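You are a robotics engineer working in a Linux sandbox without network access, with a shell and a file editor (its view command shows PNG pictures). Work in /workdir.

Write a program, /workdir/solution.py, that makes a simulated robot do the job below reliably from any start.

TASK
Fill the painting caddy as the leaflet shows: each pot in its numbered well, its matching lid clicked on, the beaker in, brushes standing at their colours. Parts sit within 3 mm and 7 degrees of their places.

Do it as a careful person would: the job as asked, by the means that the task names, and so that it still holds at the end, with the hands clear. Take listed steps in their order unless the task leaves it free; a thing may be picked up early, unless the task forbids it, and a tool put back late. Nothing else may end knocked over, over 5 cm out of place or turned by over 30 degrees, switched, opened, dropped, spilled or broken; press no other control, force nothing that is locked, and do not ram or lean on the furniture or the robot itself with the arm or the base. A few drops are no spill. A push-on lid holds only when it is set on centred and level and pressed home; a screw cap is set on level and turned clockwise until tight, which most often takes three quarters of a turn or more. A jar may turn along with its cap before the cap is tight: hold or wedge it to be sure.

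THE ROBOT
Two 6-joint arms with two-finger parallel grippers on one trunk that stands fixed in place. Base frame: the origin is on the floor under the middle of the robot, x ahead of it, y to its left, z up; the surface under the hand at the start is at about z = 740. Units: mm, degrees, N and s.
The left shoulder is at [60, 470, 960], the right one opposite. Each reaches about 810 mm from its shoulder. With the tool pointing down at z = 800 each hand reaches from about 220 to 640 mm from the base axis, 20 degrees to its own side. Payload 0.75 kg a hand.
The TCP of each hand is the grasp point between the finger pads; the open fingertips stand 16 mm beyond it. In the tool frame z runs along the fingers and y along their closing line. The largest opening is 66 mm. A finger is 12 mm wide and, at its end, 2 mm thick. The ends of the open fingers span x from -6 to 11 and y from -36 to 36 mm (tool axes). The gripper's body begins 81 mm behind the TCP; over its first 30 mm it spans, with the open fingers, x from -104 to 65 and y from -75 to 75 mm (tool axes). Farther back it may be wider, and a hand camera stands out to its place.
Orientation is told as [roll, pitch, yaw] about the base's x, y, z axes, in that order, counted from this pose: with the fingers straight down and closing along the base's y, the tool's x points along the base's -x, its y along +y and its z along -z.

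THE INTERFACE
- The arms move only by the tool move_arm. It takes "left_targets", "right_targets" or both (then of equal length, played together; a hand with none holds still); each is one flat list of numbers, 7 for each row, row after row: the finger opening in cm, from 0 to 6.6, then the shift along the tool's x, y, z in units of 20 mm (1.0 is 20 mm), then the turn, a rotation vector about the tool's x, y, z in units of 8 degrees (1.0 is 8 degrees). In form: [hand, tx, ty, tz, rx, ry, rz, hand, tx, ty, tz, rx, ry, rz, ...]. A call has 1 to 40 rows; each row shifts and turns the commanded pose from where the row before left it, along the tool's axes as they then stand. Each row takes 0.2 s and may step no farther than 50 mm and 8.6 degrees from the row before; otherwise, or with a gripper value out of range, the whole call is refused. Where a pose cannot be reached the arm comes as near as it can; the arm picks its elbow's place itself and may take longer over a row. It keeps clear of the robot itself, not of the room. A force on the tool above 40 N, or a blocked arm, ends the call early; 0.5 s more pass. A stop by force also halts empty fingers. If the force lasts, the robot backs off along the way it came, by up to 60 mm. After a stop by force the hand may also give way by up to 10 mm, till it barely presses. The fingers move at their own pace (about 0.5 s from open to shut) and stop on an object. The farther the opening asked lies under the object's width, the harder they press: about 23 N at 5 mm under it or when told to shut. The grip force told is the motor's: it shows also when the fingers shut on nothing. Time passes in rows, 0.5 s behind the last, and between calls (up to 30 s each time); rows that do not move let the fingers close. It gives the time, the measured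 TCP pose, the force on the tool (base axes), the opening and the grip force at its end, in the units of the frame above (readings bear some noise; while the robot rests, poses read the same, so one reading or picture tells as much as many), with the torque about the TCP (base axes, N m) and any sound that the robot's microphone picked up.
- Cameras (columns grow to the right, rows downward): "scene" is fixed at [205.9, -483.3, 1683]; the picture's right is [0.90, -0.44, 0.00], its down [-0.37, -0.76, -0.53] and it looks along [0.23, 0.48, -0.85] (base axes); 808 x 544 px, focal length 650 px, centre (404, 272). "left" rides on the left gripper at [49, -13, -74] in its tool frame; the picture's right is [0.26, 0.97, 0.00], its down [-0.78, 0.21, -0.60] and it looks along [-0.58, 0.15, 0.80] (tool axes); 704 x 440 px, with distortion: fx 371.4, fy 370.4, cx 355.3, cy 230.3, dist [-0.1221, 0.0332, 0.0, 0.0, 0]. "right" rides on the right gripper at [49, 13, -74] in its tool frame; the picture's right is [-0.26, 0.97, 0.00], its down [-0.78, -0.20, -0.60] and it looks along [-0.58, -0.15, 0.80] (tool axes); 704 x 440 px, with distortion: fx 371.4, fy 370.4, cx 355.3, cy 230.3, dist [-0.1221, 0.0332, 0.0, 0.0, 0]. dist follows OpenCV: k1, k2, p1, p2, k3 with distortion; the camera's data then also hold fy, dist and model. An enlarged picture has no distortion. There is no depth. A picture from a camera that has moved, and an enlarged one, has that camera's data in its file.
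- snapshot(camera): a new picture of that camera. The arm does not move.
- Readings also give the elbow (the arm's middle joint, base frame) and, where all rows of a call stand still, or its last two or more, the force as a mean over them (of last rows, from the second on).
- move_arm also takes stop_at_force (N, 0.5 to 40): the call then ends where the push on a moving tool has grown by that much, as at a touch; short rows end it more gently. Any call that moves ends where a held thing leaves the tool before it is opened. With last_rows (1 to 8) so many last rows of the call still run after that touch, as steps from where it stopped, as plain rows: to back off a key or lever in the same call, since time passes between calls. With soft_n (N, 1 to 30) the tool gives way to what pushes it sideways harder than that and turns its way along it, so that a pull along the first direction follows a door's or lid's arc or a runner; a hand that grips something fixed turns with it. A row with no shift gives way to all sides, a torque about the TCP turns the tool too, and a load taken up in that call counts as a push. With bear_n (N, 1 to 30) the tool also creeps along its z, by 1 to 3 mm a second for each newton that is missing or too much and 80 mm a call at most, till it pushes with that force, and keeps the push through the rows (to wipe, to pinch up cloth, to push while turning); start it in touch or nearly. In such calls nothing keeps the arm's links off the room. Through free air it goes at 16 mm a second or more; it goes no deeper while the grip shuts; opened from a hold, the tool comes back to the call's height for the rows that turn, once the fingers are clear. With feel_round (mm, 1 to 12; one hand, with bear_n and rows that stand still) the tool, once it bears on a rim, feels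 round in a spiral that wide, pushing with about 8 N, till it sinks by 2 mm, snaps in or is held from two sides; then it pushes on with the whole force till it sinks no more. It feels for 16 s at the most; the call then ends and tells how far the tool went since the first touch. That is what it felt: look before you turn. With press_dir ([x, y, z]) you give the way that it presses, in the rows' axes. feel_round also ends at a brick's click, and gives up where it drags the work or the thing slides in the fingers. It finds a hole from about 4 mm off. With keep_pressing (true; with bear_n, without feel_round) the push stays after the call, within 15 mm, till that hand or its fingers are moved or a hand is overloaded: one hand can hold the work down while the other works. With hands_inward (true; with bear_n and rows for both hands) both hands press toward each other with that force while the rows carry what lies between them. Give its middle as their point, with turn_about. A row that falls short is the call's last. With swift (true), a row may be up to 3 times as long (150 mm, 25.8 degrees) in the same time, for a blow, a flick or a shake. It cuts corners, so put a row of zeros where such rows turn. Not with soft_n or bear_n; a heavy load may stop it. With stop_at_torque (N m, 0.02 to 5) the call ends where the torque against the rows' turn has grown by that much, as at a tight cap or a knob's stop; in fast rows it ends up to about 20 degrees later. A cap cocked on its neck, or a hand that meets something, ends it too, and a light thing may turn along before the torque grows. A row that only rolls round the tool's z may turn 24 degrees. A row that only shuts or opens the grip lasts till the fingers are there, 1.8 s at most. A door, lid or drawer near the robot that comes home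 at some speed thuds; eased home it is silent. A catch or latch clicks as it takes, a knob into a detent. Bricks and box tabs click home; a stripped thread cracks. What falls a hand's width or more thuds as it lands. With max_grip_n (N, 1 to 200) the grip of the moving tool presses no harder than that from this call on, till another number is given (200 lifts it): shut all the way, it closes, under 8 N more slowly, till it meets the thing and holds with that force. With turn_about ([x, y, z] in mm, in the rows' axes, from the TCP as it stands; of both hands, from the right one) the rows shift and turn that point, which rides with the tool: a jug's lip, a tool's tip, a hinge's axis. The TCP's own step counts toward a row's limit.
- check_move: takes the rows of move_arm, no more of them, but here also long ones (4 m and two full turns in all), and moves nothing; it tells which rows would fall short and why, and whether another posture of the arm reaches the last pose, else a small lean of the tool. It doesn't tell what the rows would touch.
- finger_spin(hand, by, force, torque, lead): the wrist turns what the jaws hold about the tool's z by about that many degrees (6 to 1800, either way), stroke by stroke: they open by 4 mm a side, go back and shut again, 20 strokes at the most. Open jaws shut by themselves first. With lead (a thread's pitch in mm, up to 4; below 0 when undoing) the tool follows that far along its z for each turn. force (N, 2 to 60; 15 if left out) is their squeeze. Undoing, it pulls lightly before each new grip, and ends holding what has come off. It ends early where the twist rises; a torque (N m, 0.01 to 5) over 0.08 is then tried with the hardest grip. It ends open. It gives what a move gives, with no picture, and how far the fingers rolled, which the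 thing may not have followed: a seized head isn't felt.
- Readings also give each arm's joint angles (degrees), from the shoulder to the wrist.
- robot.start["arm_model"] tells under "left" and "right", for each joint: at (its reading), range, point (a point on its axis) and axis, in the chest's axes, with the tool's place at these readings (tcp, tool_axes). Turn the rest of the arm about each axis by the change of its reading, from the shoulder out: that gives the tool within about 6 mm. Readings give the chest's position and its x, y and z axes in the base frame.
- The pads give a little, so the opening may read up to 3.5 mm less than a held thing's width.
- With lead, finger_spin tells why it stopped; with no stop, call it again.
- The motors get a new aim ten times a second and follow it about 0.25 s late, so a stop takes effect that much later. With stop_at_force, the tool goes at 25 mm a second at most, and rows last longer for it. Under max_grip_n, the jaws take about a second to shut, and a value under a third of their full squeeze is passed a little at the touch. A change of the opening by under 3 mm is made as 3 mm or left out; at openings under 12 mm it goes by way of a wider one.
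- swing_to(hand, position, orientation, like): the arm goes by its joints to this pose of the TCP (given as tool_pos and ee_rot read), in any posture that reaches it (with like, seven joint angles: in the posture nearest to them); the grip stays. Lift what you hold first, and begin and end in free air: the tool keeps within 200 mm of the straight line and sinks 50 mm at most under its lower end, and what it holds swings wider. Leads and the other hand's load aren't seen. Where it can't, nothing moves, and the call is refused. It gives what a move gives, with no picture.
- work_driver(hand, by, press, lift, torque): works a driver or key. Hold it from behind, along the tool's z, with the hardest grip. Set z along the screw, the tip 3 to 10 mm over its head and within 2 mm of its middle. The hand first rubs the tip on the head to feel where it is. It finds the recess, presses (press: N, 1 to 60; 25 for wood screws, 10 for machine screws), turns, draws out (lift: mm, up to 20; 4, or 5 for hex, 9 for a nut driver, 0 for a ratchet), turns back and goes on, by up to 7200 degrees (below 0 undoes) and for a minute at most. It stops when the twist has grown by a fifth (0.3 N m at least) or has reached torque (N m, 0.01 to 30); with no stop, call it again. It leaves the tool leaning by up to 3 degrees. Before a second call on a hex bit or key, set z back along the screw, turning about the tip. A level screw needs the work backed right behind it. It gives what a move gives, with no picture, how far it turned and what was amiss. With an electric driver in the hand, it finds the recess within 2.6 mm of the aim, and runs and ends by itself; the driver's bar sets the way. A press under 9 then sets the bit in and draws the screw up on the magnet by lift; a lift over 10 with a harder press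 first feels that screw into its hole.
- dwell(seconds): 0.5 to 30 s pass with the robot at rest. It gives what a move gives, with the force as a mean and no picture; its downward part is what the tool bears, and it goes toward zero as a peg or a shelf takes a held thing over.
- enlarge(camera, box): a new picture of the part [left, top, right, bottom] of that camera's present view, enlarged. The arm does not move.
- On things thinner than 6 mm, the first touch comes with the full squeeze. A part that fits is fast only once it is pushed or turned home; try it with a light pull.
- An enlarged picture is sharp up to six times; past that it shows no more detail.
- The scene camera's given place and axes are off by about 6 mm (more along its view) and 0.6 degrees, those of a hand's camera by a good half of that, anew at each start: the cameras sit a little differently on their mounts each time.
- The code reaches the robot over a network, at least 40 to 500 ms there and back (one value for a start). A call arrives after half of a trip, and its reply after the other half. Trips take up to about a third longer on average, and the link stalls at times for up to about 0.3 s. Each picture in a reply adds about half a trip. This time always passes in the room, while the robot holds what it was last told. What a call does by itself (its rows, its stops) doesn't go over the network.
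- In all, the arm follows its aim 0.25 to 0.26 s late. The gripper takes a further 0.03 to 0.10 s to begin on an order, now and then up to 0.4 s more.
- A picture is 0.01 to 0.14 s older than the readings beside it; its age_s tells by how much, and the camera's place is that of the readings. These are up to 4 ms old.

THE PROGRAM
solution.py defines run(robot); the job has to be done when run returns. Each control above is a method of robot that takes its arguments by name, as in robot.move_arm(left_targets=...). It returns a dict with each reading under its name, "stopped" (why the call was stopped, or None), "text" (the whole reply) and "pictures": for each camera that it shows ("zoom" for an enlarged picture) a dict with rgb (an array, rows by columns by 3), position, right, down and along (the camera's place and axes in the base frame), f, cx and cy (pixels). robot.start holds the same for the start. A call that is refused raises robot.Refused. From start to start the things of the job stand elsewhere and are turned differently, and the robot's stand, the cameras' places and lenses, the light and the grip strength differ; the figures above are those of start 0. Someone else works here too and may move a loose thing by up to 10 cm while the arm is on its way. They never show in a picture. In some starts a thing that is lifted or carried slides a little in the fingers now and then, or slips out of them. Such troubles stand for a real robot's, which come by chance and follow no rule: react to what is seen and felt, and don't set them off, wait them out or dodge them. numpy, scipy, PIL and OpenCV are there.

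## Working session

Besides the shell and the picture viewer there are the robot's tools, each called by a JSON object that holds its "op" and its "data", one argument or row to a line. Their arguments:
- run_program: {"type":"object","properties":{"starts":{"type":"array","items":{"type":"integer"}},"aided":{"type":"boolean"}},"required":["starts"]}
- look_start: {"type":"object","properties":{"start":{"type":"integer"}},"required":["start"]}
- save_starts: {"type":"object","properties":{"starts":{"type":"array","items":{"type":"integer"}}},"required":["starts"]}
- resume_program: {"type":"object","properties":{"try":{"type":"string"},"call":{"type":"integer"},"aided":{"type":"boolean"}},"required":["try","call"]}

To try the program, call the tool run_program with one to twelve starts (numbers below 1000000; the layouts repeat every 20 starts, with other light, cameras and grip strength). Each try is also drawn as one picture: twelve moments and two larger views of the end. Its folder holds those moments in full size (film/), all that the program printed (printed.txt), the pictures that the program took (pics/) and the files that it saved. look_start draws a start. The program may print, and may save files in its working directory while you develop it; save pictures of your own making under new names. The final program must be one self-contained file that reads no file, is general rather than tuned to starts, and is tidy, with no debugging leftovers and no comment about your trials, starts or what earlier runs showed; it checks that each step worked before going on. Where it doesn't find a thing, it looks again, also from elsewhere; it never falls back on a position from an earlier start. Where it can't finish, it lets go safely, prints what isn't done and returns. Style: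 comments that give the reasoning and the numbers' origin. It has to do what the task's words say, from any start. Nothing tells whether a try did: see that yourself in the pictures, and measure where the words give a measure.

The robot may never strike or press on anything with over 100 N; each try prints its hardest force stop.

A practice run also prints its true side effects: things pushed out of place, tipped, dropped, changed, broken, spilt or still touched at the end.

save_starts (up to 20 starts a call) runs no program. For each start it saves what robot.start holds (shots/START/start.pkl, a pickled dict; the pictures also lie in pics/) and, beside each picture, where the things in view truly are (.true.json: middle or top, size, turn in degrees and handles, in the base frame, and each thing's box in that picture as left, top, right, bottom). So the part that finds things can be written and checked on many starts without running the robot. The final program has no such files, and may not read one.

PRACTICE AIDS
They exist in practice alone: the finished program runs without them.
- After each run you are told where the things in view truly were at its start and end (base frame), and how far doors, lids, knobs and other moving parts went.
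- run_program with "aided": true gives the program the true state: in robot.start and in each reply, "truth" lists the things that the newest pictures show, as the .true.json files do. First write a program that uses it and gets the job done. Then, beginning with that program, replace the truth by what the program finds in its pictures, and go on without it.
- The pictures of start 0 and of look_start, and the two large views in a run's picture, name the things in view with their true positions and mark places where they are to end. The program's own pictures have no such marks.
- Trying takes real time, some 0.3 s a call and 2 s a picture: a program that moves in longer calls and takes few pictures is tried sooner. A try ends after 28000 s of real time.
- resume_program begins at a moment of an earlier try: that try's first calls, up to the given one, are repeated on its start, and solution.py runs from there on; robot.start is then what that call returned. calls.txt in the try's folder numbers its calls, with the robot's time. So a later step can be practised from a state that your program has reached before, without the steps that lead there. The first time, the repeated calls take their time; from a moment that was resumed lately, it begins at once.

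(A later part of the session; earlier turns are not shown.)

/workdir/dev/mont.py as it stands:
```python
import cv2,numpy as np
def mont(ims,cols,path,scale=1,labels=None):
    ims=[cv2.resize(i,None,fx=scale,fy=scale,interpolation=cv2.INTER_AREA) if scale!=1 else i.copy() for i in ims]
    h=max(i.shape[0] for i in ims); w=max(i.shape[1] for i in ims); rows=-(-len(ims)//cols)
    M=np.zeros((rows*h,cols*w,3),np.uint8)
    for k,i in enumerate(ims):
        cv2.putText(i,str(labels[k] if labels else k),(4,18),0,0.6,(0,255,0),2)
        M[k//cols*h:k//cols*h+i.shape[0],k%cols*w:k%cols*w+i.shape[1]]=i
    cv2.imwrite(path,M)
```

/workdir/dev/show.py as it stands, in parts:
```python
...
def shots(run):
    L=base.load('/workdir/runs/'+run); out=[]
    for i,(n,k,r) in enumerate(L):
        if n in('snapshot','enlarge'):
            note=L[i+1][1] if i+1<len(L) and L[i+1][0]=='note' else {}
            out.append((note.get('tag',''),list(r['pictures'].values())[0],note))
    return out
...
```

```bash
cd /workdir; cat src/70_cell.py
```

```text
# ---------------------------------------------------------------- looking and moving about

class Cell:
    """The robot and what it knows of the table."""

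    def __init__(self, robot):
        self.robot = robot
        self.left, self.right = self.arms = [Arm(robot, "left"), Arm(robot, "right")]
        self.calibration = Calibration(self.arms)
        self.caddy = None
        self.rack = []
        self.parked = set()
        self.pots = [Thing(POT, paint, well - WELL_DEPTH * UP) for paint, well in zip(PAINTS, WELLS)]
        self.lids = [Thing(LID, pot.colour, pot.place + 28 * UP) for pot in self.pots]      # on the pot's shoulder
        self.beaker = Thing(BEAKER, "white", BEAKER_WELL - WELL_DEPTH * UP)
        self.brushes = [Thing(BRUSH, colour, hole - HOLE_DEPTH * UP) for colour, hole in zip(HANDLES, HOLES)]
        self.things = self.pots + self.lids + [self.beaker] + self.brushes                  # the leaflet's order

    # ---- what is where

    def cylinders(self, without=()):
        standing = []
        for thing in self.things:
            if thing in without or any(arm.held is thing for arm in self.arms):
                continue
            if thing.placed:
                standing.append((self.caddy.out(thing.place), thing.shape.radius, thing.shape.height))
            elif thing.pose and thing.shape is not BRUSH:
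                standing.append((thing.pose.p, thing.shape.radius, thing.shape.height))
        return standing

    def room(self, without=(), rack=True):
        boxes = (caddy_boxes(self.caddy) if self.caddy else []) + (self.rack if rack else [])
        for brush in self.brushes:
            if brush.pose and not brush.placed and brush not in without and self.right.held is not brush:
                frame = Pose(brush.pose.p, rz(bearing(brush.pose.axis)))
                boxes.append((frame, vec(0, -7, 0), vec(160, 7, 7)))
        return Room(self.cylinders(without), boxes)

    # ---- moving

    def travel(self, arm, goal, opening=None, step=40.0, beside=False):
        """Go to a posture, as high over things as need be. The other arm makes room unless it works `beside`."""
        other = self.arms[arm is self.left]
        if not beside and other not in self.parked:
            self.park(other)
        self.parked.discard(arm)
        points = hand_points(arm, arm.width if arm.held else OPEN)
        if arm.held:
            points = np.vstack([points, arm.hold.out(body_points(arm.held.shape))])
        room, best = self.room(), (-math.inf, None)
        enough = min(14, room.gap_along(arm, [arm.q], points) - 1, room.gap_along(arm, [goal], points) - 1)
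        for height in (0, 800, 820, 840, 860, 885, 910, 950, 1000, 1050):
            stops = [arm.q, arm.raised(arm.q, height), arm.raised(goal, height), goal]
            if any(q is None for q in stops):
                continue
            legs = [arm.sweep(a, b, step) if abs(a - b).max() > 0.01 else [] for a, b in zip(stops, stops[1:])]
            gap = room.gap_along(arm, stops[1:2] + legs[1], points)
            if gap > best[0]:
                best = (gap, legs[0] + legs[1] + legs[2])
            if gap >= (14 if norm(arm.tool(goal).p - arm.tool().p) > 60 else enough):
                break
        if best[1]:
            arm.follow(best[1], opening)

    def park(self, arm):
        """Above the arm's own corner of the table, out of the other one's way."""
        if arm not in self.parked:
            self.travel(arm, arm.posture(vec(330, -430 * arm.sign, 960), 10), beside=True)
            self.parked.add(arm)

    # ---- looking

    def look(self, arm):
        view = View(self.robot.snapshot(camera=arm.side)["pictures"][arm.side], arm.eye())
        view.hide_fingers(arm.mount, arm.width)
        mark(self, arm)  #D
        return view

    def look_at(self, arm, point, distance, lean=0, roll=0, swing=0, beside=False):
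        """A picture with `point` just above the gap between the fingertips; from farther off or with more
        lean if need be."""
        room, hand = self.room(), hand_points(arm, OPEN)
        if arm.held:
            hand = np.vstack([hand, arm.hold.out(body_points(arm.held.shape))])
        if beside:
            other = self.arms[arm is self.left]
            room.cylinders += [(p, 25, 25) for p in other.tool().out(hand_points(other, other.width))[::2]]
        for more, lean in itertools.product(range(0, 200, 25), range(lean, 75, 3)):
            q = arm.posture(point, lean, arm.mount.out(unit(vec(0, -0.25, 1)) * (distance + more)), swing, roll)
            if arm.spare(q) > 2 and arm.tool(q).p[2] > TABLE + 105 and room.gap_along(arm, [q], hand) > 20:
                self.travel(arm, q, None if arm.held else OPEN, beside=beside)
                return self.look(arm)
        raise Trouble("no view of that place is within reach")

    def caddy_in(self, view):
        """The caddy's pose as this very picture has it, if it stands where it did; else None. What is
        measured against it is free of the arm's errors."""
        fit = fit_edges([view], self.caddy, caddy_outline(self.cylinders()), (2, 2, 1, 0.3, 0.3, 0.4), (10, 7, 5, 3, 2))
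        log("  caddy_in", fit.agree, fit.visible, fit.pose.minus(self.caddy))  #D
        return fit.pose if fit.agree > 25 and fit.share > 0.7 else None

    def find_caddy(self, view, near, doubt):
        """Fit the caddy where it is expected, else search for it; None if it is not in the picture."""
        covers = self.cylinders()
        fit = fit_edges([view], near, caddy_outline(covers), (10, 10, 10, 3, 3, 3), (14, 10, 6, 4, 3, 2))
        if fit.share < 0.75:
            fit = search_caddy(view, near, doubt, [cover for cover in covers if cover[0][2] < TABLE + 5])
        log("caddy", fit.agree, fit.visible, fit.pose.minus(near))  #D
        return fit if fit.share > 0.65 and fit.agree > 100 else None

    def calibrate(self):
        """Each camera looks at its own fingers, and then at the caddy with every joint in a new place."""
        for arm in self.arms:
            self.park(arm)
        for arm in self.arms:
            for _ in range(3):
                view = View(self.robot.snapshot(camera=arm.side)["pictures"][arm.side], arm.mount)
                fit = fit_edges([view], Pose(), finger_outline(arm.width), (4, 4, 4, 0.2, 0.2, 0.2), (40, 30, 20, 10, 5, 3))
                log("fingers", fit.agree, fit.visible)  #D
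                if fit.share > 0.8:
                    self.calibration.add_fingers(arm, fit)
                    break
                self.look_at(arm, vec(450, -300 * arm.sign, TABLE), 300)
            if not self.caddy:
                self.discover_caddy(arm)
            sights = 0
            for lean, roll, distance in ((5, 0, 380), (-5, 0, 260), (35, -70, 330), (45, 140, 330), (30, 0, 230)):
                view = self.look_at(arm, self.caddy.out((40 * arm.sign, 0, PLATE[2])), distance, lean, roll * arm.sign)
                fit = self.find_caddy(view, self.caddy, 4)
                if fit:
                    self.calibration.add_caddy(arm, view, fit)
                    self.caddy = self.calibration.caddy
                    sights += 1
            if sights < 3:
                raise Trouble(f"the {arm.side} camera has not seen the caddy well enough")
        log(self.calibration.x)  #D

    def discover_caddy(self, arm):
        """Search the middle of the table, and then to either side of it."""
        for x, y in ((560, 60), (560, 220), (560, -100), (430, 60)):
            near = Pose((x, y, TABLE), rz(-90))
            view = self.look_at(arm, near.out((-40, 0, PLATE[2])), 400, 15)
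            fit = self.find_caddy(view, near, 4)
            if fit:
                self.calibration.caddy_moved(fit.pose)
                self.calibration.add_caddy(arm, view, fit)
                self.caddy = self.calibration.caddy
                return
        raise Trouble("the caddy is not to be seen")

    def refind_caddy(self, arm, near):
        """Measure the caddy's place afresh, after it has been moved."""
        for lean, distance in ((10, 330), (30, 400), (0, 420)):
            view = self.look_at(arm, near.out((20 * arm.sign, 0, PLATE[2])), distance, lean)
            fit = self.find_caddy(view, near, 0)
            if fit:
                self.calibration.caddy_moved(fit.pose)
                self.calibration.add_caddy(arm, view, fit)
                self.caddy = self.calibration.caddy
                return
        raise Trouble("the caddy is not to be seen")

    def read_dots(self):
        """Give each brush the hole behind the dot of its colour, and put them in order from the left."""
        for distance, lean in ((260, 10), (330, 25), (220, 30)):
            view = self.look_at(self.right, self.caddy.out(DOTS[1]), distance, lean)
            caddy = self.caddy_in(view)
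            if caddy:
                dots = [view.colours(caddy.out(dot + 3 * ring(8)))[0] for dot in DOTS]
                colours = [handle_of(np.median(dot, 0)) if len(dot) else None for dot in dots]
                log("dots", colours, [hue_saturation_value(np.median(dot, 0)) for dot in dots])  #D
                if set(colours) == set(HANDLES):
                    for brush, colour in zip(self.brushes, colours):
                        brush.colour = colour
                    return
        raise Trouble("the dots at the brush holes cannot be read")

    def notice(self, view, things, centre, half):
        """Note where those of the things are that the picture shows near `centre`; give them."""
        sights = []
        for shape in {thing.shape for thing in things} - {BRUSH}:
            for colour, fit in spot_round(view, shape, centre, half):
                sights += [(thing, fit) for thing in things if (thing.shape, thing.colour) == (shape, colour)]
        brushes = [thing for thing in things if thing.shape is BRUSH]
        if brushes and view.pose.p[1] < 150:
            for colour, fit in spot_brushes(view, centre + brushes[0].lies_at * UP, half):
                sights += [(brush, fit) for brush in brushes if brush.colour == colour]
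        noticed = []
        for thing, fit in sorted(sights, key=lambda sight: -sight[1].share):
            top = fit.pose.out((0, 0, 0 if thing.shape is BRUSH else thing.shape.height))
            sight = view.pose.p - top
            over_plate = self.caddy.into(top + sight * max(0, TABLE + PLATE[2] - top[2]) / sight[2])
            # A well is a circle too, and at a shallow angle so is many a thing.
            if thing in noticed or (abs(over_plate[:2]) < PLATE[:2]).all() or unit(sight)[2] < 0.42:
                continue
            if norm(sight) < thing.seen_from or norm(fit.pose.p - thing.pose.p) > 12:
                log("  seen", thing, fit.pose.p, fit.agree, fit.visible, round(norm(sight)), "" if not thing.pose else fit.pose.p - thing.pose.p)  #D
                thing.pose, thing.seen_from = fit.pose, norm(sight)
            noticed.append(thing)
        return noticed

    def loose(self):
        return [thing for thing in self.things if not thing.placed and all(arm.held is not thing for arm in self.arms)]

    def survey(self, wanted=None):
        """Look over the table: from a few places, and from more while a wanted thing is missing."""
        usual = [(self.left, p) for p in ((390, 470), (600, 470), (610, 280), (400, 240))] + \
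                [(self.right, p) for p in ((400, -60), (610, -140), (590, -350), (380, -330))]
        more = [(self.right, p) for p in ((480, -230), (470, -470), (700, -250), (320, -180), (520, -40))] + \
               [(self.left, p) for p in ((500, 360), (490, 570), (700, 380), (650, 150), (320, 350), (350, 80))]
        for n, (arm, (x, y)) in enumerate(usual + more):
            missing = [thing for thing in wanted or self.loose() if not thing.pose]
            if not missing and (wanted or n >= len(usual)):
                break
            view = self.look_at(arm, vec(x, y, TABLE), 370, -5)
            self.notice(view, self.loose(), vec(x + 50, y, TABLE), 270)
        if not self.rack:
            # The rack reaches 22 mm to either side of each brush, from 12 to 133 mm along it.
            self.rack = [(Pose(brush.pose.p, rz(bearing(brush.pose.axis))), vec(10, -24, 0), vec(135, 24, 3))
                         for brush in self.brushes if brush.pose]
```

```bash
cd /workdir; cat src/80_job.py
```

```text
# ---------------------------------------------------------------- handling things

# How high over a thing's foot the fingertips take it: a lid just clear of the table, a pot by the part
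# that stays above its well, the beaker near its rim, a brush by its thick part and high enough for the
# hand to clear the beaker.
GRIP_HEIGHT = {LID: 3.0, POT: 20.5, BEAKER: 52.0, BRUSH: 88.0}
# Degrees that the joints must have left in the caddy; to press a lid on, the commands lead by about 4.
SPARE = {POT: 2.0, BEAKER: 2.0, LID: 5.0, BRUSH: 2.0}
SWINGS = (0, 15, -15, 30, -30, 45, -45, 65, -65, 90, -90)
WRIST_BEND = 10.0       # with the wrist straighter than this, turning aside would swing the forearm round


def fingertip(lean):
    """The point of the fingertips' edge that should be beside an upright thing's axis. The fingers touch
    with their tips, and a leaning one with its lower corner."""
    return vec(3.9 + 3.8 * np.clip(lean / 30, -1, 1), 0, 16)


def pinch(lean, depth):
    """The point between the fingers that lies `depth` above the lower corner of their 10 mm wide tips."""
    return vec(3.9, 0, 16 - (depth - 4.9 * abs(math.sin(lean * DEG))) / math.cos(lean * DEG))


def opening_for(shape):
    return min(OPEN, 2 * shape.radius + (14 if shape is BRUSH else 18))


def on_table(point):
    return vec(point[0], point[1], TABLE)


class Grip:
    """A way to take a thing: the posture there, the point between the fingers, and the posture at its goal."""

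    def __init__(self, arm, here, point, there):
        self.arm, self.here, self.point, self.there = arm, here, point, there


class Handler(Cell):

    # ---- choosing a grip

    def leeway(self, arm, q, shape, room):
        """How clear of other things the open hand stays on its last 40 mm to posture q."""
        points, tool = hand_points(arm, opening_for(shape)), arm.tool(q)
        gap = room.gap(np.vstack([tool.out(points - (0, 0, back)) for back in (0, 12, 25, 40)]), table=False)
        return min(gap, tool.out(points[48:])[:, 2].min() - TABLE)

    def approach(self, arm, shape, foot, lean, room, spare, point=None):
        """The posture in which the hand is round an upright thing at `foot`, turned to be clear of the rest."""
        point, best = fingertip(lean) if point is None else point, (2.0, None)
        for swing in SWINGS:
            q = arm.posture(foot + GRIP_HEIGHT[shape] * UP, lean, point, swing)
            if arm.spare(q) < spare or (swing and abs(q[4]) < WRIST_BEND):
                continue
            gap = self.leeway(arm, q, shape, room)
            if gap > (4 if shape is BRUSH else 7):
                return q
            if gap > best[0]:
                best = (gap, q)
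        return best[1]

    def plan(self, arm, thing, foot, spare=1.5):
        """The grip with the least lean by which the arm can both take a round thing and stand it at `foot`:
        it stays upright only if the lean is the same. None if there is no such grip."""
        room = self.room([thing] + [pot for pot in self.pots if pot.placed and pot.colour == thing.colour])
        for margin in (2.5, 0):
            for lean in range(12, 56, 2):
                there = self.approach(arm, thing.shape, foot, lean, room, spare + margin)
                here = None if there is None else self.approach(arm, thing.shape, thing.pose.p, lean, room, 0.7 + margin)
                if here is not None:
                    return Grip(arm, here, fingertip(lean), there)
        return None

    def free_spots(self, thing, near, keep_off=()):
        """Spots on the table with room for a round thing and the fingers, the nearest first."""
        room = self.room([thing])
        room.boxes += keep_off
        spots = [vec(x, y, TABLE) for x in range(320, 660, 20) for y in range(-300, 561, 20)]
        spots.sort(key=lambda spot: norm(spot - near))
        return (spot for spot in spots if room.gap(spot + body_points(thing.shape), table=False) > 24)

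    def plan_relay(self, thing, keep_off=()):
        """A grip and a free spot that bring a round thing within easy reach of the left arm."""
        spots = self.free_spots(thing, vec(400, np.clip(thing.pose.p[1], 0, 500), TABLE), keep_off)
        spots = (spot for spot in spots if norm(spot - thing.pose.p) > 30 and 290 < norm((spot - self.left.shoulder)[:2]) < 620)
        for spot in itertools.islice(spots, 25):
            for arm in sorted(self.arms, key=lambda arm: norm(arm.shoulder - thing.pose.p)):
                grip = self.plan(arm, thing, spot)
                if grip:
                    return grip, spot
        raise Trouble(f"the {thing} is out of reach or hemmed in")

    # ---- taking and putting down

    def hover(self, thing, grip):
        """Look at a round thing from just behind the grip; tell whether it is still about there."""
        arm, was = grip.arm, thing.pose
        tool = arm.tool(grip.here)
        # From this far back along the fingers the camera sees the whole of it.
        back = tool.shifted(-(52 + 0.5 * thing.shape.height) * tool.axis)
        self.travel(arm, arm.solve(grip.here, back, free=0.3), opening_for(thing.shape))
        view = self.look(arm)
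        thing.seen_from = math.inf
        if not self.notice(view, [thing], on_table(was.p), 60):
            thing.pose = None
            self.find(thing, was.p)
            return False
        return norm(thing.pose.p - was.p) < 12

    def find(self, thing, near=None):
        """Look for a thing round where it was, and then all over the table."""
        if near is not None:
            arm = min(self.arms, key=lambda arm: norm(arm.shoulder - near))
            for distance, lean in ((330, 0), (400, 20)):
                if not thing.pose:
                    self.notice(self.look_at(arm, on_table(near), distance, lean), self.loose(), on_table(near), 220)
        if not thing.pose:
            self.survey([thing])
        if not thing.pose:
            raise Trouble(f"the {thing} is not to be seen")

    def reach_to(self, arm, q, point):
        """Slide the open fingers into posture q along their own length."""
        goal = arm.tool(q)
        before = goal.shifted(-14 * goal.axis + 3 * UP)
        arm.follow(arm.sweep(arm.q, arm.solve(q, before, point, free=0.3), 16))
        arm.follow(arm.sweep(arm.q, q, 8), touching=True)

    def shut_on(self, arm, q, point, width):
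        """Trim the hand to posture q and shut the fingers on something of that width."""
        miss = arm.settle(q, point, within=1.3, tries=3)
        if norm(miss) > 3.5:
            raise Trouble("the fingers do not get to their place")
        arm.relax()
        arm.set_fingers(0)
        log("  shut", miss, arm.width)  #D
        if abs(arm.width - (width - 1.5)) > 3.5:        # the pads give by up to 3.5 mm
            raise Trouble("the fingers have not closed on what they should")

    def take(self, thing, grip):
        """With the open fingers round the thing, shut them and lift it."""
        arm = grip.arm
        self.shut_on(arm, grip.here, grip.point, 2 * thing.shape.radius)
        # The fingers have pushed it to their middle and square to them.
        hold = arm.tool().inverse() * thing.pose
        along = hold.into(grip.point)[2]
        R = aligning(hold.axis, hold.axis * (1, 0, 1)) @ hold.R
        arm.held, arm.hold = thing, Pose(hold.out((0, 0, along)) * (1, 0, 1) - along * R[:, 2], R)
        arm.shift(20 * UP, grip.point, 6)

    def see_hold(self, arm, view):
        """Measure how the thing lies in the fingers, for it may have slid. A near match is tried first,
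        since a wide search can take one edge for its neighbour."""
        thing, tool = arm.held, arm.tool()
        expected, best = tool * arm.hold, None
        guesses = [(0, 0, 1.2), (0, 0, 2.5)] + [(down, tip, 2.5) for tip in (0, 8, -8, 16, -16) for down in (3, 6, 0, 10, -3)]
        for down, tip, off in guesses:
            slid = Pose(tool.out((4, 0, 12)), turn(tip * tool.R[:, 1]))
            start = Pose(slid.out(expected.p - slid.p) - down * UP, slid.R @ expected.R)
            fit = thing.shape.fit([view], start, (3, 3, 3, 3, 3, 0.01), off)
            if not best or fit.agree > best.agree + 2:
                best = fit
            if best.share > 0.8:
                break
        log("  hold", best.agree, best.visible, down, tip, best.pose.minus(expected), arm.width)  #D
        if best.share < 0.55:
            raise Trouble(f"the {thing} is not in the fingers as it should be")
        arm.hold = tool.inverse() * best.pose
        view.hide(best.pose.out(body_points(thing.shape)), margin=6)

    def upright_at(self, arm, q, foot):
        """The posture near q in which the held thing stands upright with its foot at `foot`."""
        tool = arm.tool(q)
        R = aligning((tool * arm.hold).axis, UP) @ tool.R
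        q = arm.solve(q, Pose(foot - R @ arm.hold.p, R), arm.hold.p, free=0.05)
        if arm.spare(q) < 0 or norm(arm.tool(q).out(arm.hold.p) - foot) > 0.5:
            raise Trouble(f"the {arm.held} cannot be brought there as it is held")
        return q

    def push_down(self, arm, q, force, point=None):
        """Go to posture q, where the held thing should rest, and push it down. Gives how far it is above there."""
        start, point = arm.q, arm.hold.p if point is None else point
        n = max(1, math.ceil(norm(arm.tool(q).p - arm.tool().p) / 3))
        arm.follow([start + (q - start) * (i + 1) / n for i in range(n)], touching=True,
                   lead=arm.lead(q, -force * UP, point))
        miss = arm.tool().out(point) - arm.tool(q).out(point)
        log("  pushed", force, miss, arm.force, arm.width, arm.clicked)  #D
        return miss[2]

    def let_go(self, arm, more=13.0):
        thing = arm.held
        arm.relax()
        thing.pose, thing.seen_from = arm.tool() * arm.hold, math.inf
        arm.set_fingers(min(OPEN, arm.width + more))
        arm.held = None

    def draw_back(self, arm):
        arm.shift(4 * UP - 55 * arm.tool().axis, step=14)

    def set_down(self, arm, q, spot):
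        """Stand the held thing on the table."""
        thing = arm.held
        self.travel(arm, self.upright_at(arm, q, spot + 18 * UP), step=32)
        self.see_hold(arm, self.look(arm))
        arm.follow(arm.sweep(arm.q, self.upright_at(arm, q, spot + 4 * UP), 8))
        self.push_down(arm, self.upright_at(arm, q, spot), 1.5)
        self.let_go(arm)
        thing.pose = Pose(on_table(thing.pose.p))
        self.draw_back(arm)

    def relay(self, thing, keep_off=()):
        """Move a round thing to a free spot."""
        for _ in range(4):
            grip, spot = self.plan_relay(thing, keep_off)
            log("relay", thing, grip.arm.side, spot)  #D
            grip = self.plan(grip.arm, thing, spot) if self.hover(thing, grip) else None
            if grip:
                self.reach_to(grip.arm, grip.here, grip.point)
                self.take(thing, grip)
                return self.set_down(grip.arm, grip.there, spot)
        raise Trouble(f"the {thing} does not stay where it is seen")

    def fetch_round(self, thing):
        """Get a round thing into the left hand, leaning as its place requires."""
        seen = False
        for _ in range(7):
            grip = self.plan(self.left, thing, self.caddy.out(thing.place), SPARE[thing.shape])
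            if not grip:
                self.relay(thing)
                seen = False
            elif seen:
                log("fetch", thing, grip.here, grip.there)  #D
                self.reach_to(self.left, grip.here, grip.point)
                self.take(thing, grip)
                return grip
            else:
                seen = self.hover(thing, grip)
        raise Trouble(f"the {thing} does not stay where it is seen")

    # ---- brushes
    # A brush is taken lying and stood bristles up, so the hand leans 90 degrees more at the hole than where
    # it takes it. To reach the hole it must take it leaning back, which it can only near the shoulder.

    def over_brush(self, pose, lean, point):
        """The posture with `point` on a lying brush; a positive lean points the fingers toward the bristles."""
        R = rz(bearing(pose.axis)) @ ry(180 - lean)
        return self.right.joints(Pose(pose.out((0, 0, GRIP_HEIGHT[BRUSH])) - R @ point, R))

    def plan_brush(self, brush, pose, room):
        """A grip on the brush lying at `pose` with which it can be stood in its hole, or None."""
        arm = self.right
        depth = min(7.5, pose.p[2] - TABLE - 1.7)       # the fingertips stay off the table, or the rack's floor
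        for lean in (-30, -35, -25, -40, -20, -15):
            point = pinch(lean, depth)
            here = self.over_brush(pose, lean, point)
            if arm.spare(here) > 2 and abs(here[4]) > WRIST_BEND and self.leeway(arm, here, BRUSH, room) > 3:
                there = self.approach(arm, BRUSH, self.caddy.out(brush.place), 90 + lean, room, SPARE[BRUSH], point)
                if there is not None:
                    return Grip(arm, here, point, there)
        return None

    def plan_brush_relay(self, brush, room):
        """A grip that lays the brush on a free part of the table, from where it can be taken for its hole."""
        arm, whole = self.right, self.room([brush])
        for out, direction in itertools.product((410, 370, 450), (20, 35, 5, 50, -5)):
            pose = lying(on_table(arm.shoulder) + (out - GRIP_HEIGHT[BRUSH]) * rz(direction)[:, 0] + BRUSH.radius * UP, direction)
            if pose.p[0] < 310 or whole.gap(pose.out(body_points(BRUSH)), table=False) < 30 or not self.plan_brush(brush, pose, whole):
                continue
            for lean in sorted(range(-40, 51, 5), key=lambda lean: abs(lean + 5)):
                point = pinch(lean, BRUSH.radius - 1.7)
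                here, there = (self.over_brush(at, lean, point) for at in (brush.pose, pose))
                if all(arm.spare(q) > 2 and abs(q[4]) > WRIST_BEND and self.leeway(arm, q, BRUSH, room) > 3 for q in (here, there)):
                    return Grip(arm, here, point, there)
        raise Trouble(f"the {brush} is out of reach or hemmed in")

    def see_brush(self, brush):
        """Find the lying brush afresh in a close picture that shows the whole of it."""
        for distance in (200, 230, 260, 300):
            middle = brush.pose.out((0, 0, 70))
            view = self.look_at(self.right, middle, distance, -10)
            brush.seen_from = math.inf
            if not self.notice(view, [brush], on_table(middle), 130):
                brush.pose = None
                self.find(brush, middle)
            elif norm(brush.pose.out((0, 0, 70)) - middle) < 25:
                return
        raise Trouble(f"the {brush} does not stay where it is seen")

    def hover_brush(self, brush, grip):
        """Look at the brush from just behind the grip; tell whether it is still there."""
        arm, tool = self.right, self.right.tool(grip.here)
        self.travel(arm, arm.solve(grip.here, tool.shifted(-45 * tool.axis)), opening_for(BRUSH))
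        fit = BRUSH.fit([self.look(arm)], brush.pose, (3, 3, 1, 0.5, 0.5, 1.5), 3)
        log("  hover", fit.agree, fit.visible, fit.pose.minus(brush.pose))  #D
        if fit.share > 0.7:
            brush.pose = fit.pose
        return fit.share > 0.7

    def lay_down(self, q):
        """Lay the held brush on the table near posture q. It would roll, so the fingers stay round it."""
        arm, brush = self.right, self.right.held

        def level(height):
            tool, middle = arm.tool(q), arm.hold.out((0, 0, 78))        # the middle of its thick part
            axis = (tool * arm.hold).axis
            R = aligning(axis, axis * (1, 1, 0)) @ tool.R
            return arm.solve(q, Pose(on_table(tool.out(middle)) + (BRUSH.radius + height) * UP - R @ middle, R), middle, 0.3)

        self.travel(arm, level(20), step=32)
        self.see_hold(arm, self.look(arm))
        arm.follow(arm.sweep(arm.q, level(4), 8))
        self.push_down(arm, level(0), 1, arm.hold.out((0, 0, 78)))
        self.let_go(arm, 10)
        brush.lies_at = BRUSH.radius
        brush.pose = lying(on_table(brush.pose.p) + BRUSH.radius * UP, bearing(brush.pose.axis))

    def fetch_brush(self, brush):
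        """Get a brush into the right hand, leaning as its hole requires."""
        arm, room = self.right, self.room([brush], rack=False)

        def any_grip():
            direct = self.plan_brush(brush, brush.pose, room)
            return direct or self.plan_brush_relay(brush, room), bool(direct)

        for _ in range(4):
            self.see_brush(brush)
            if self.hover_brush(brush, any_grip()[0]):
                break
        else:
            raise Trouble(f"the {brush} does not stay where it is seen")
        grip, direct = any_grip()
        log("fetch", brush, direct, grip.here, grip.there)  #D
        self.reach_to(arm, grip.here, grip.point)
        self.take(brush, grip)
        if not direct:
            self.lay_down(grip.there)
            grip = self.plan_brush(brush, brush.pose, room)
            if not grip:
                raise Trouble(f"the {brush} has not come to lie as planned")
            # Tip the hand back over it, the fingertips a little off the table.
            first, last = (90 - angle_between(arm.tool(q).axis, brush.pose.axis) for q in (arm.q, grip.here))
            arm.follow([self.over_brush(brush.pose.shifted(2 * UP), lean, pinch(lean, BRUSH.radius - 1.7))
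                        for lean in np.linspace(first, last, 2 + int(abs(last - first) / 4))], touching=True)
            self.take(brush, grip)
        return grip
```

```bash
cd /workdir; cat src/90_job.py; cat dev/e7.py dev/dbg.py dev/build.py dev/show.py
```

```text
# ---------------------------------------------------------------- the job

# Level distances from the shoulder up to which the left arm fills a well with its hand leaning about
# 35 degrees at most, and the right arm a brush hole with 60.
EASY_REACH = {POT: 705.0, LID: 705.0, BEAKER: 712.0, BRUSH: 755.0}
HANDHOLD = vec(150, -30, 26)        # in the wall between the beaker's well and the caddy's end
WALL = PLATE[0] - BEAKER_WELL[0] - BEAKER_WELL_RADIUS
MAX_SHIFT = 42.0                    # the caddy has to end within 50 mm of where it stood


def towed(caddy, step):
    """Where the caddy goes when its handhold is drawn by a short step: it trails and turns. The 163 mm are
    the measured radius at which the table's friction acts on it."""
    lever = cross(UP, caddy.R @ HANDHOLD) / 163
    shift = np.linalg.solve(np.eye(3) + np.outer(lever, lever), step)
    return Pose(caddy.p + shift, rz(lever @ shift / 163 / DEG) @ caddy.R)


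class Job(Handler):

    # ---- bringing the caddy within reach

    def overreach(self, caddy):
        """How far the worst of the empty places lies beyond easy reach."""
        return max(norm((caddy.out(thing.place) - self.arms[thing.shape is BRUSH].shoulder)[:2]) - EASY_REACH[thing.shape]
                   for thing in self.things if not thing.placed)

    def plan_tow(self, home):
        """The caddy's poses along the straight pull that helps most; none if no pull is worth while."""
        best = (self.overreach(self.caddy) - 3, [])
        for direction in (180, 165, 195, 150, 210, 135):
            path = [self.caddy]
            while len(path) < 22 and self.overreach(path[-1]) > 0:
                pose = towed(path[-1], 4 * rz(direction)[:, 0])
                if norm(pose.p - home.p) > MAX_SHIFT or abs(pose.minus(home)[5]) > 20:
                    break
                path.append(pose)
            cost = max(0, self.overreach(path[-1])) + 0.05 * len(path)
            if cost < best[0]:
                best = (cost, path[1:])
        return best[1]

    def handhold(self, caddy):
        """The right arm's posture with a finger on either side of the wall, and the point between them."""
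        arm, point = self.right, vec(3, 0, 10)
        for lean in range(9, 48, 3):
            R = caddy.R @ rz(90) @ ry(180 - lean)
            q = arm.joints(Pose(caddy.out(HANDHOLD) - R @ point, R))
            if arm.spare(q) > 3:
                return q, point
        raise Trouble("the caddy is out of reach")

    def bring_caddy_near(self):
        """Draw the caddy a little toward the robot if its far places are out of easy reach."""
        arm = self.right
        for _ in range(4):
            path = self.plan_tow(self.caddy_home)
            log("tow", self.overreach(self.caddy), len(path), path and path[-1].minus(self.caddy_home))  #D
            if self.overreach(self.caddy) < 7 or not path:
                return
            self.clear_way(path)
            q, point = self.handhold(self.caddy)
            tool = arm.tool(q)
            self.travel(arm, arm.solve(q, tool.shifted(-60 * tool.axis)), WALL + 18)
            seen = self.caddy_in(self.look(arm))
            if seen:
                q, point = self.handhold(seen)
                self.reach_to(arm, q, point)
                self.shut_on(arm, q, point, WALL + 3)       # the well's side is hollow, so it grips wider
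                # No more than 44 mm at a time, so that it cannot go too far even if it does not turn.
                path, held, postures = path[:11], self.caddy.inverse() * arm.tool(), [arm.q]
                for pose in path:
                    postures.append(arm.solve(postures[-1], pose * held, point))
                arm.follow(postures[1:], touching=True)
                arm.relax()
                arm.set_fingers(WALL + 18)
                self.draw_back(arm)
            self.refind_caddy(arm, path[-1] if seen else self.caddy)

    def clear_way(self, path):
        """Move aside what stands where the caddy or the hand that draws it will pass."""
        arm, boxes = self.right, [box for pose in path[::3] + path[-1:] for box in caddy_boxes(pose)[:1]]
        held = self.caddy.inverse() * arm.tool(self.handhold(self.caddy)[0])
        hand = np.vstack([(pose * held).out(hand_points(arm, WALL + 18)) for pose in [self.caddy] + path])
        boxes.append((path[-1], vec(120, -130, 0), vec(200, 0, 30)))
        for thing in self.loose():
            if thing.pose and thing.shape is not BRUSH:
                if (Room([], boxes[:-1]).gap(thing.pose.out(body_points(thing.shape)), table=False) < 14
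                        or Room([(thing.pose.p, thing.shape.radius, thing.shape.height)], []).gap(hand) < 5):
                    self.relay(thing, boxes)

    # ---- into the caddy

    def line_up_round(self, thing, q, clear):
        """Bring the held thing over its place; give where its foot belongs as the hand's camera shows it."""
        arm = self.left
        # From this height the camera sees the place beyond the thing.
        self.travel(arm, self.upright_at(arm, q, self.caddy.out(thing.place) + (clear + 28) * UP), step=32)
        view = self.look(arm)
        self.see_hold(arm, view)
        caddy = self.caddy_in(view)
        if caddy and thing.shape is LID:
            # The pot has some play in its well.
            pot = self.pots[self.lids.index(thing)]
            fit = POT.fit([view], Pose(caddy.out(pot.place)), (1, 1, 0.3, 0.3, 0.3, 0.01), 1.5, self.cylinders([pot]), WELL_DEPTH + 1)
            log("  pot", fit.agree, fit.visible, fit.pose.p - caddy.out(pot.place))  #D
            if fit.share > 0.55:
                return fit.pose.out(thing.place - pot.place)
        return caddy.out(thing.place) if caddy else None

    def line_up_brush(self, brush, q, clear):
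        """Bring the held brush over its hole. The right camera sees neither its end nor the hole, so the
        left one measures both, from two sides."""
        arm, place = self.right, self.caddy.out(brush.place)
        self.travel(arm, self.upright_at(arm, q, place + (clear + 58) * UP), step=32)      # over the beaker's rim
        self.see_hold(arm, self.look(arm))
        arm.follow(arm.sweep(arm.q, self.upright_at(arm, q, place + (clear + 12) * UP), 12))
        views = [self.watch(place + (clear + 25) * UP, swing) for swing in (-25, 15)]
        if not all(views):
            return None
        expected = arm.tool() * arm.hold
        fits = [BRUSH.fit(views, expected.shifted(more * UP), (3, 3, 3, 2, 2, 0.01), off, self.cylinders())
                for off, more in ((3, 0), (6, 0), (4, 5), (4, -5))]
        fit = max(fits, key=lambda f: f.agree)
        log("  brush", [f.agree for f in fits], fit.visible, fit.pose.minus(expected))  #D
        if fit.share < 0.5:
            raise Trouble(f"the {brush} is not to be seen over its hole")
        arm.hold = arm.tool().inverse() * fit.pose
        return place

    def watch(self, point, swing, distance=250):
        """A picture by the left camera with the right hand at work, its pose corrected by the caddy in it."""
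        view = self.look_at(self.left, point, distance, 30, swing=swing, beside=True)
        hand = self.right.tool().out(hand_points(self.right, self.right.width))
        view.hide(hand[:48], margin=5)
        view.hide(hand[48:], margin=5)
        caddy = self.caddy_in(view)
        if caddy:
            view.pose = self.caddy * caddy.inverse() * view.pose
            return view
        return None

    def put_in(self, thing, grip):
        """Line the held thing up with its place and push it home."""
        arm, q = grip.arm, grip.there
        depth = {LID: 8.0, BRUSH: HOLE_DEPTH}.get(thing.shape, WELL_DEPTH)      # from the first touch to home
        for _ in range(4):
            place = (self.line_up_brush if thing.shape is BRUSH else self.line_up_round)(thing, q, depth)
            if place is None:
                self.refind_caddy(self.left, self.caddy)
                continue
            ready = self.upright_at(arm, q, place + (depth + 3) * UP)
            arm.follow(arm.sweep(arm.q, ready, 10))
            miss = arm.settle(ready, arm.hold.p, within=0.7, tries=8, weight=(1, 1, 0.5))
            log("  ready", miss)  #D
            if self.push_home(arm, ready, place, depth):
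                self.let_go(arm)
                return self.draw_back(arm)
            arm.follow(arm.sweep(arm.q, self.upright_at(arm, ready, place + (depth + 8) * UP), 5), touching=True)
        raise Trouble(f"the {thing} does not go in")

    def push_home(self, arm, q, place, depth):
        """First lightly, for a thing that sits on the rim stays high and must not be forced."""
        home = self.upright_at(arm, q, place)
        if arm.held.shape is not LID:
            entered = self.upright_at(arm, q, place + (depth - 7) * UP)
            return self.push_down(arm, entered, 1) < 3.5 and self.push_down(arm, home, 3) < 3
        # A lid rests 1.5 mm above home, and snaps on at about 14 N.
        arm.clicked = False
        if self.push_down(arm, home, 3) > 4.5:
            return False
        for force in (16, 22, 28):
            self.push_down(arm, home, force)
            if arm.clicked:
                return True
        return False

    def shows(self, view, thing):
        """Whether the picture shows the thing in its place, within the task's 3 mm and 7 degrees."""
        caddy = self.caddy_in(view)
        if not caddy:
            return False
        sunk = {LID: 0.0, BRUSH: HOLE_DEPTH + 1}.get(thing.shape, WELL_DEPTH + 1)
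        expected = Pose(caddy.out(thing.place))
        fit = thing.shape.fit([view], expected, (2, 2, 2, 3, 3, 0.01), 1.5, self.cylinders([thing]), sunk)
        off = fit.pose.minus(expected)
        log("  check", thing, fit.agree, fit.visible, off, colour_of(view, thing.shape, fit.pose))  #D
        return fit.share > 0.55 and fit.agree > 20 and norm(off[:3]) < 3 and norm(off[3:5]) < 7

    def stands_in_place(self, thing, from_here=False):
        """Look whether a thing is in its place; a poor picture is followed by others."""
        thing.placed = True     # so that the hand keeps clear of it
        top = self.caddy.out(thing.place + min(thing.shape.height, 70) * UP)
        thing.placed = (from_here and self.shows(self.look(self.left), thing)) or any(
            self.shows(self.look_at(self.left, top, distance, lean, swing=swing), thing)
            for distance, lean, swing in ((200, 20, 0), (230, 30, -25), (260, 10, 20)))
        return thing.placed

    def fit_in(self, thing):
        log("=====", thing)  #D
        if not thing.pose:
            self.find(thing)
        self.put_in(thing, self.fetch_brush(thing) if thing.shape is BRUSH else self.fetch_round(thing))
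        if not self.stands_in_place(thing, thing.shape is not BRUSH):
            thing.pose = None
            raise Trouble(f"the {thing} is not in its place")

    # ---- the whole of it

    def recover(self):
        """After a step that has failed: put down what is still held, and draw the hands back."""
        for arm in self.arms:
            if arm in self.parked:
                continue
            arm.relax()
            thing = arm.held
            if thing and arm.width > 2 * thing.shape.radius - 7:
                self.put_aside(arm)
                continue
            arm.held = None
            arm.set_fingers(min(OPEN, max(arm.opening, arm.width + 13)))
            self.draw_back(arm)
            if thing:
                thing.pose, thing.lies_at = None, BRUSH.radius
                self.find(thing, arm.tool().p)

    def put_aside(self, arm):
        raise Trouble("put aside")

    def persist(self, step, *arguments):
        """Do a step, and try it afresh when it fails."""
        for attempt in range(5):
            try:
                if attempt:
                    self.recover()
                return step(*arguments)
            except Trouble as trouble:
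                log("TROUBLE", trouble)  #D
                last = trouble
        raise last

    def fill_caddy(self):
        self.persist(self.calibrate)
        self.caddy_home = self.caddy
        self.persist(self.read_dots)
        self.persist(self.survey)
        self.persist(self.bring_caddy_near)
        for thing in self.things:
            self.persist(self.fit_in, thing)
import dbg,sol,traceback
def run(robot):
    robot=dbg.wrap(robot); J=sol.Job(robot)
    try:
        J.persist(J.calibrate); J.caddy_home=J.caddy; J.persist(J.read_dots); J.persist(J.survey); dbg.dump(J,'survey')
        sol.log('missing',[str(t) for t in J.things if not t.pose])
        J.persist(J.bring_caddy_near); dbg.dump(J,'tow')
        for t in (J.pots[3],J.lids[3],J.beaker,*J.brushes):
            J.persist(J.fit_in,t); dbg.dump(J,str(t).replace(' ','_'))
        J.park(J.left); J.park(J.right)
    except Exception: sol.log(traceback.format_exc())
"""wraps the solution for practice runs: log file, recorder, state dumps"""
import sol,base,pickle,time,traceback,numpy as np
np.set_printoptions(precision=2,suppress=True,linewidth=200)
def wrap(robot):
    robot=base.Rec(robot); F=open('log.txt','w'); t0=time.process_time()
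    sol.log=lambda *a: print('[%d]'%robot.n,*a,file=F,flush=True)
    def mark(job,arm,**k):
        import sys
        f=sys._getframe(2); tag=f.f_code.co_name if f.f_code.co_name!='look_at' else f.f_back.f_code.co_name
        robot.note(tag='%d %s'%(robot.n,tag),side=arm.side,eye=arm.eye(),tool=arm.tool(),mount=arm.mount,width=arm.width,caddy=job.caddy,hold=arm.hold if arm.held else None,**k)
    sol.mark=mark
    return robot
def dump(job,name):
    r=job.robot; job.robot=None
    for a in job.arms: a.robot=None
    pickle.dump((r.n,job),open(name+'.job','wb')); job.robot=r
    for a in job.arms: a.robot=r
    sol.log('DUMP',name)
def restore(path,robot):
    n,job=pickle.load(open(path,'rb')); job.robot=robot
    for a in job.arms: a.robot=robot
    g={s.name:s for s in(sol.POT,sol.LID,sol.BEAKER,sol.BRUSH)}
    for t in job.things: t.shape=g[t.shape.name]
    return job
import glob,sys
def source(final=False):
    s=''.join(open(f).read() for f in sorted(glob.glob('/workdir/src/*.py')))
    return ''.join(l for l in s.splitlines(True) if not l.rstrip().endswith('#D')) if final else s
if __name__=='__main__':
    open('/workdir/dev/sol.py','w').write(source())
    if 'final' in sys.argv: open('/workdir/solution.py','w').write(source(True))
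import sys,base,cv2,re
from mont import mont
def shots(run):
    L=base.load('/workdir/runs/'+run); out=[]
    for i,(n,k,r) in enumerate(L):
        if n in('snapshot','enlarge'):
            note=L[i+1][1] if i+1<len(L) and L[i+1][0]=='note' else {}
            out.append((note.get('tag',''),list(r['pictures'].values())[0],note))
    return out
if __name__=='__main__':
    S=[s for s in shots(sys.argv[1]) if re.search(sys.argv[2],s[0])]
    if len(sys.argv)>5: S=eval('S['+sys.argv[5]+']')
    mont([cv2.resize(base.img(s[1]),(704,int(704*base.img(s[1]).shape[0]/base.img(s[1]).shape[1])),interpolation=cv2.INTER_AREA) for s in S],int(sys.argv[3]),'/workdir/tmp/m.png',float(sys.argv[4]),[s[0] for s in S])
```

```bash
cd /workdir; ls runs | tail -5; grep -n "" runs/011_start19/log.txt | sed -n 60,140p | cut -c1-220
```

```text
009_start0
009_start4
010_start0
011_start0
011_start19
60:[71]   pushed 1.5 [ 0.18 -0.22 -0.35] [3.9 4.6 6.4] 35.0 False
61:[76]   caddy_in 190 224 [-1.46  1.81  0.71  0.19 -0.04  0.33]
62:[81]   shut [-0.84  0.08 -0.  ] 20.6
63:[87] caddy 497 499 [ 3.78 -5.25 -0.21  0.04 -0.15 -0.13]
64:[87] tow 18.32726359125934 8 [-34.     5.58  -0.02   0.     0.   -13.17]
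65:[89]   caddy_in 164 181 [-1.07  2.26  0.82  0.06 -0.13  0.22]
66:[93]   shut [ 0.29 -0.21  0.95] 19.9
67:[99] caddy 495 499 [ 4.62 -7.86 -0.05  0.02 -0.12  0.27]
68:[99] tow 6.893913759805514 3 [-34.83   2.18  -0.     0.     0.   -14.95]
69:[99] DUMP tow
70:[99] ===== pink pot
71:[102]   seen pink pot [392.76 249.76 740.97] 88 106 160 [-0.95  1.37  1.17]
72:[102] fetch pink pot [-33.5   21.61 137.69   0.   -17.3    0.  ] [-35.93  64.68  41.36   0.    35.96   0.  ]
73:[106]   shut [-0.55 -0.43  0.27] 30.4
74:[109]   hold 75 87 0 0 [ 0.15 -0.48 -0.52 -0.76  0.39 -0.  ] 30.4
75:[109]   caddy_in 171 185 [-0.49  0.85 -0.3  -0.06  0.14  0.04]
76:[115]   ready [ 0.35 -0.06  0.64]
77:[116]   pushed 1 [-0.27 -0.39  0.92] [-11.3   7.2   4.1] 30.4 False
78:[117]   pushed 3 [-0.32  0.34  0.73] [-11.9   9.4   7.4] 30.4 False
79:[121]   caddy_in 214 220 [-0.58  0.79 -0.29 -0.06 -0.02  0.14]
80:[121]   check pink pot 69 77 [-0.62  0.29  0.99  0.03 -0.24  0.  ] pink
81:[121] DUMP pink_pot
82:[121] ===== pink lid
83:[121] relay pink lid right [340.   0. 740.]
84:[126]   seen purple lid [ 717.85 -218.33  739.92] 73 74 386 [-0.28 -0.06 -0.15]
85:[126]   seen green lid [ 595.65 -125.66  739.53] 71 72 337 [-0.23 -0.34 -0.24]
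86:[126]   seen orange lid [ 651.55 -135.45  739.94] 71 73 359 [-0.38 -0.42  0.07]
87:[126]   seen red lid [ 589.75 -196.63  740.05] 64 70 319 [ 190.96 -104.86    0.49]
88:[126]   seen yellow lid [ 522.15 -189.89  739.82] 55 64 300 [-0.23 -0.46  0.06]
89:[128]   seen blue lid [ 460.11 -238.28  739.84] 38 38 314 [-2.28  1.49  0.08]
90:[128]   seen black lid [399.5   -2.71 739.57] 55 56 414 [-0.55 -2.34 -0.43]
91:[128]   seen pink lid [ 587.93 -196.54  740.  ] 69 74 391 
92:[128] relay pink lid right [340.   0. 740.]
93:[134]   seen pink lid [ 588.26 -196.52  740.11] 70 74 391 
94:[134] relay pink lid right [340.   0. 740.]
95:[140]   seen blue lid [ 460.74 -238.02  739.76] 43 44 313 [ 0.62  0.26 -0.08]
96:[140]   seen black lid [400.39  -1.92 739.4 ] 65 67 412 [ 0.89  0.79 -0.17]
97:[140]   seen pink lid [ 588.66 -196.28  740.03] 71 74 390 
98:[140] relay pink lid right [340.   0. 740.]
99:[146]   seen pink lid [ 588.68 -196.1   740.03] 72 74 391 
100:[146] TROUBLE the pink lid does not stay where it is seen
101:[149] ===== pink lid
102:[149] relay pink lid right [340.   0. 740.]
103:[155]   seen pink lid [ 588.58 -196.33  740.02] 70 74 391 
104:[155] relay pink lid right [340.   0. 740.]
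105:[161]   seen blue lid [ 460.68 -237.92  739.75] 42 42 313 [-0.06  0.1  -0.01]
106:[161]   seen pink lid [ 588.42 -196.44  740.18] 72 74 389 
107:[161] relay pink lid right [340.   0. 740.]
108:[165]   seen pink lid [ 589.9 -196.6  740.1] 66 71 320 
109:[165] relay pink lid right [340.   0. 740.]
110:[169]   seen purple lid [ 718.17 -218.14  739.88] 74 74 384 [ 0.32  0.19 -0.04]
111:[169]   seen green lid [ 595.82 -125.51  739.54] 70 72 335 [0.17 0.15 0.01]
112:[169]   seen orange lid [ 651.75 -135.24  739.78] 70 73 357 [ 0.2   0.22 -0.16]
113:[169]   seen red lid [ 589.94 -196.4   739.91] 64 70 317 [ 0.18  0.23 -0.14]
114:[169]   seen yellow lid [ 522.26 -189.78  739.98] 58 64 298 [0.11 0.11 0.16]
115:[171]   seen pink lid [ 587.93 -196.59  740.09] 72 74 390 
116:[171] TROUBLE the pink lid does not stay where it is seen
117:[174] ===== pink lid
118:[174] relay pink lid right [340.   0. 740.]
119:[180]   seen pink lid [ 588.56 -196.65  739.97] 71 74 393 
120:[180] relay pink lid right [340.   0. 740.]
121:[186]   seen pink lid [ 588.71 -196.38  740.11] 71 74 390 
122:[186] relay pink lid right [340.   0. 740.]
123:[192]   seen pink lid [ 588.69 -196.13  740.03] 72 74 390 
124:[192] relay pink lid right [340.   0. 740.]
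125:[196]   seen pink lid [ 589.83 -196.67  739.91] 63 71 321 
126:[196] TROUBLE the pink lid does not stay where it is seen
127:[199] ===== pink lid
128:[199] relay pink lid right [340.   0. 740.]
129:[205]   seen pink lid [ 588.98 -195.84  740.03] 70 74 391 
130:[205] relay pink lid right [340.   0. 740.]
131:[211]   seen pink lid [ 588.51 -196.24  739.95] 72 74 391 
132:[211] relay pink lid right [340.   0. 740.]
133:[217]   seen pink lid [ 588.45 -196.56  740.06] 68 74 391 
134:[217] relay pink lid right [340.   0. 740.]
135:[223]   seen pink lid [ 588.85 -196.46  739.99] 71 74 391 
136:[223] TROUBLE the pink lid does not stay where it is seen
137:[226] ===== pink lid
138:[226] relay pink lid right [340.   0. 740.]
139:[232]   seen pink lid [ 588.31 -196.48  739.95] 69 74 391 
140:[232] relay pink lid right [340.   0. 740.]
```

```bash
cd /workdir/dev; python3 - <<'E'
import show
for s in show.shots('011_start19')[20:60]: print(s[0], s[2].get('side'))
E
```

```text
45 survey right
47 survey right
49 hover right
58 hover right
60 find right
62 hover right
69 set_down right
76 bring_caddy_near right
87 refind_caddy right
89 bring_caddy_near right
99 refind_caddy right
102 hover left
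109 line_up_round left
121 stands_in_place left
124 hover right
126 find right
128 find right
130 hover right
132 find right
134 find right
136 hover right
138 find right
140 find right
142 hover right
144 find right
146 find right
151 hover right
153 find right
155 find right
157 hover right
159 find right
161 find right
163 hover right
165 find right
167 hover right
169 find right
171 find right
176 hover right
178 find right
180 find right
```

```bash
cd /workdir/dev; python3 show.py 011_start19 '^(47|124|126|128) ' 2 1.0; sed -n 1,59p ../runs/011_start19/log.txt | cut -c1-200
```

```text
[3] fingers 60 60
[5] caddy 541 553 [58.34 46.99 -5.95 -0.25  2.03 11.28]
[7] caddy 490 493 [ 2.17 -0.28 -1.12  0.21 -0.24  0.18]
[9] caddy 423 423 [ 0.02  0.69 -0.49  0.06 -0.06  0.04]
[11] caddy 502 526 [ 0.83  1.68  0.03  0.16 -0.34  0.18]
[13] caddy 382 382 [ 0.34 -1.07  0.83  0.01 -0.1   0.05]
[15] caddy 408 428 [-0.12  0.09 -0.38  0.04 -0.01  0.11]
[16] fingers 58 60
[19] caddy 487 491 [-10.7   -5.14  -0.93   0.48   1.26  -0.31]
[21] caddy 435 453 [-1.32  0.52 -0.62  0.    0.06  0.11]
[23] caddy 531 537 [ 2.11  0.55  1.19  0.24 -0.38 -0.07]
[25] caddy 449 450 [-1.2   3.09  1.47  0.44 -0.03  0.28]
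[27] caddy 403 426 [-0.45  0.12 -0.32  0.04  0.02  0.11]
[27] [ -0.7    0.19  -0.21   1.14  -0.8    1.32   6.16   0.07  -2.5    0.12  -0.28  -0.18   0.41  -0.07   0.34  -1.55  -0.57   0.61   3.57  -0.12  -0.18  -0.19  -0.26   0.04 626.8   97.25 739.98 -80.7
[29]   caddy_in 402 405 [ 0.41  0.07 -0.31  0.04 -0.01 -0.04]
[29] dots ['teal', 'white', 'orange'] [array([180.47,   0.58, 133.64], dtype=float32), array([ 24.61,   0.1 , 218.81], dtype=float32), array([ 23.05,   0.81, 200.2 ], dtype=float32)]
[32]   seen red pot [578.22 557.36 740.31] 94 107 449 
[32]   seen blue pot [550.05 459.48 740.07] 91 108 416 
[32]   seen purple pot [390.98 407.14 740.16] 80 97 336 
[32]   seen green pot [504.91 377.56 740.23] 87 107 392 
[32]   seen white beaker [665.01 328.87 740.76] 95 120 490 
[32]   seen yellow pot [574.24 384.7  740.22] 80 108 435 
[32]   seen orange pot [373.37 464.   740.02] 65 89 329 
[32]   seen pink pot [392.92 248.47 740.27] 76 107 386 
[34]   seen green pot [504.76 377.92 739.99] 53 58 322 [-0.15  0.36 -0.25]
[34]   seen blue pot [550.58 460.02 739.98] 72 85 322 [ 0.53  0.54 -0.09]
[34]   seen red pot [578.67 558.23 740.07] 82 102 348 [ 0.46  0.87 -0.24]
[34]   seen yellow pot [574.64 385.21 739.92] 68 90 332 [ 0.4   0.51 -0.3 ]
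[36]   seen white beaker [665.76 328.71 741.11] 115 115 331 [ 0.74 -0.16  0.35]
[38]   seen pink pot [393.71 248.4  739.8 ] 75 92 331 [ 0.79 -0.07 -0.47]
[38]   seen black pot [450.42 249.67 740.28] 79 103 352 
[41]   seen blue lid [ 462.39 -239.77  739.75] 73 73 392 
[41]   seen yellow lid [ 523.39 -191.41  739.93] 72 73 409 
[41]   seen red lid [398.79 -91.78 739.57] 66 67 355 
[41]   seen black lid [490.75 -53.28 739.87] 70 72 394 
[41]   seen pink lid [ 591.36 -198.11  740.15] 69 74 450 
[43]   seen yellow lid [ 522.38 -189.44  739.76] 54 54 333 [-1.01  1.98 -0.17]
[43]   seen purple lid [ 718.13 -218.28  740.06] 54 55 414 
[43]   seen green lid [ 595.88 -125.32  739.77] 69 71 359 
[43]   seen orange lid [ 651.93 -135.03  739.86] 70 73 381 
[43]   seen black lid [490.24 -51.41 739.82] 64 71 358 [-0.52  1.87 -0.06]
[47]   seen white brush [ 392.87 -388.88  756.05] 112 112 362 
[47]   seen teal brush [ 392.87 -344.86  756.48] 109 112 359 
[47]   seen orange brush [ 392.5  -299.86  756.23] 106 112 363 
[47] DUMP survey
[47] missing []
[47] tow 45.041187238508996 19 [-41.31  -5.08   0.     0.     0.   -13.16]
[47] relay black lid right [400.   0. 740.]
[49]   seen black lid [488.48 -50.55 739.74] 65 71 148 [-1.76  0.86 -0.08]
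[53]   shut [-0.18 -0.47  0.  ] 0.0
[53] TROUBLE the fingers have not closed on what they should
[56] tow 45.041187238508996 19 [-41.31  -5.08   0.     0.     0.   -13.16]
[56] relay black lid right [400.   0. 740.]
[60]   seen pink lid [ 590.34 -196.83  740.18] 71 74 370 [-1.02  1.28  0.03]
[60]   seen black lid [541.41 -58.57 740.09] 70 73 341 
[60] relay black lid right [400.   0. 740.]
[62]   seen black lid [540.29 -56.56 739.42] 69 71 149 [-1.12  2.01 -0.67]
[66]   shut [-0.22  0.14  1.11] 35.0
[69]   hold 53 55 0 0 [-0.09 -0.15  0.    0.13  0.17 -0.  ] 35.0
```

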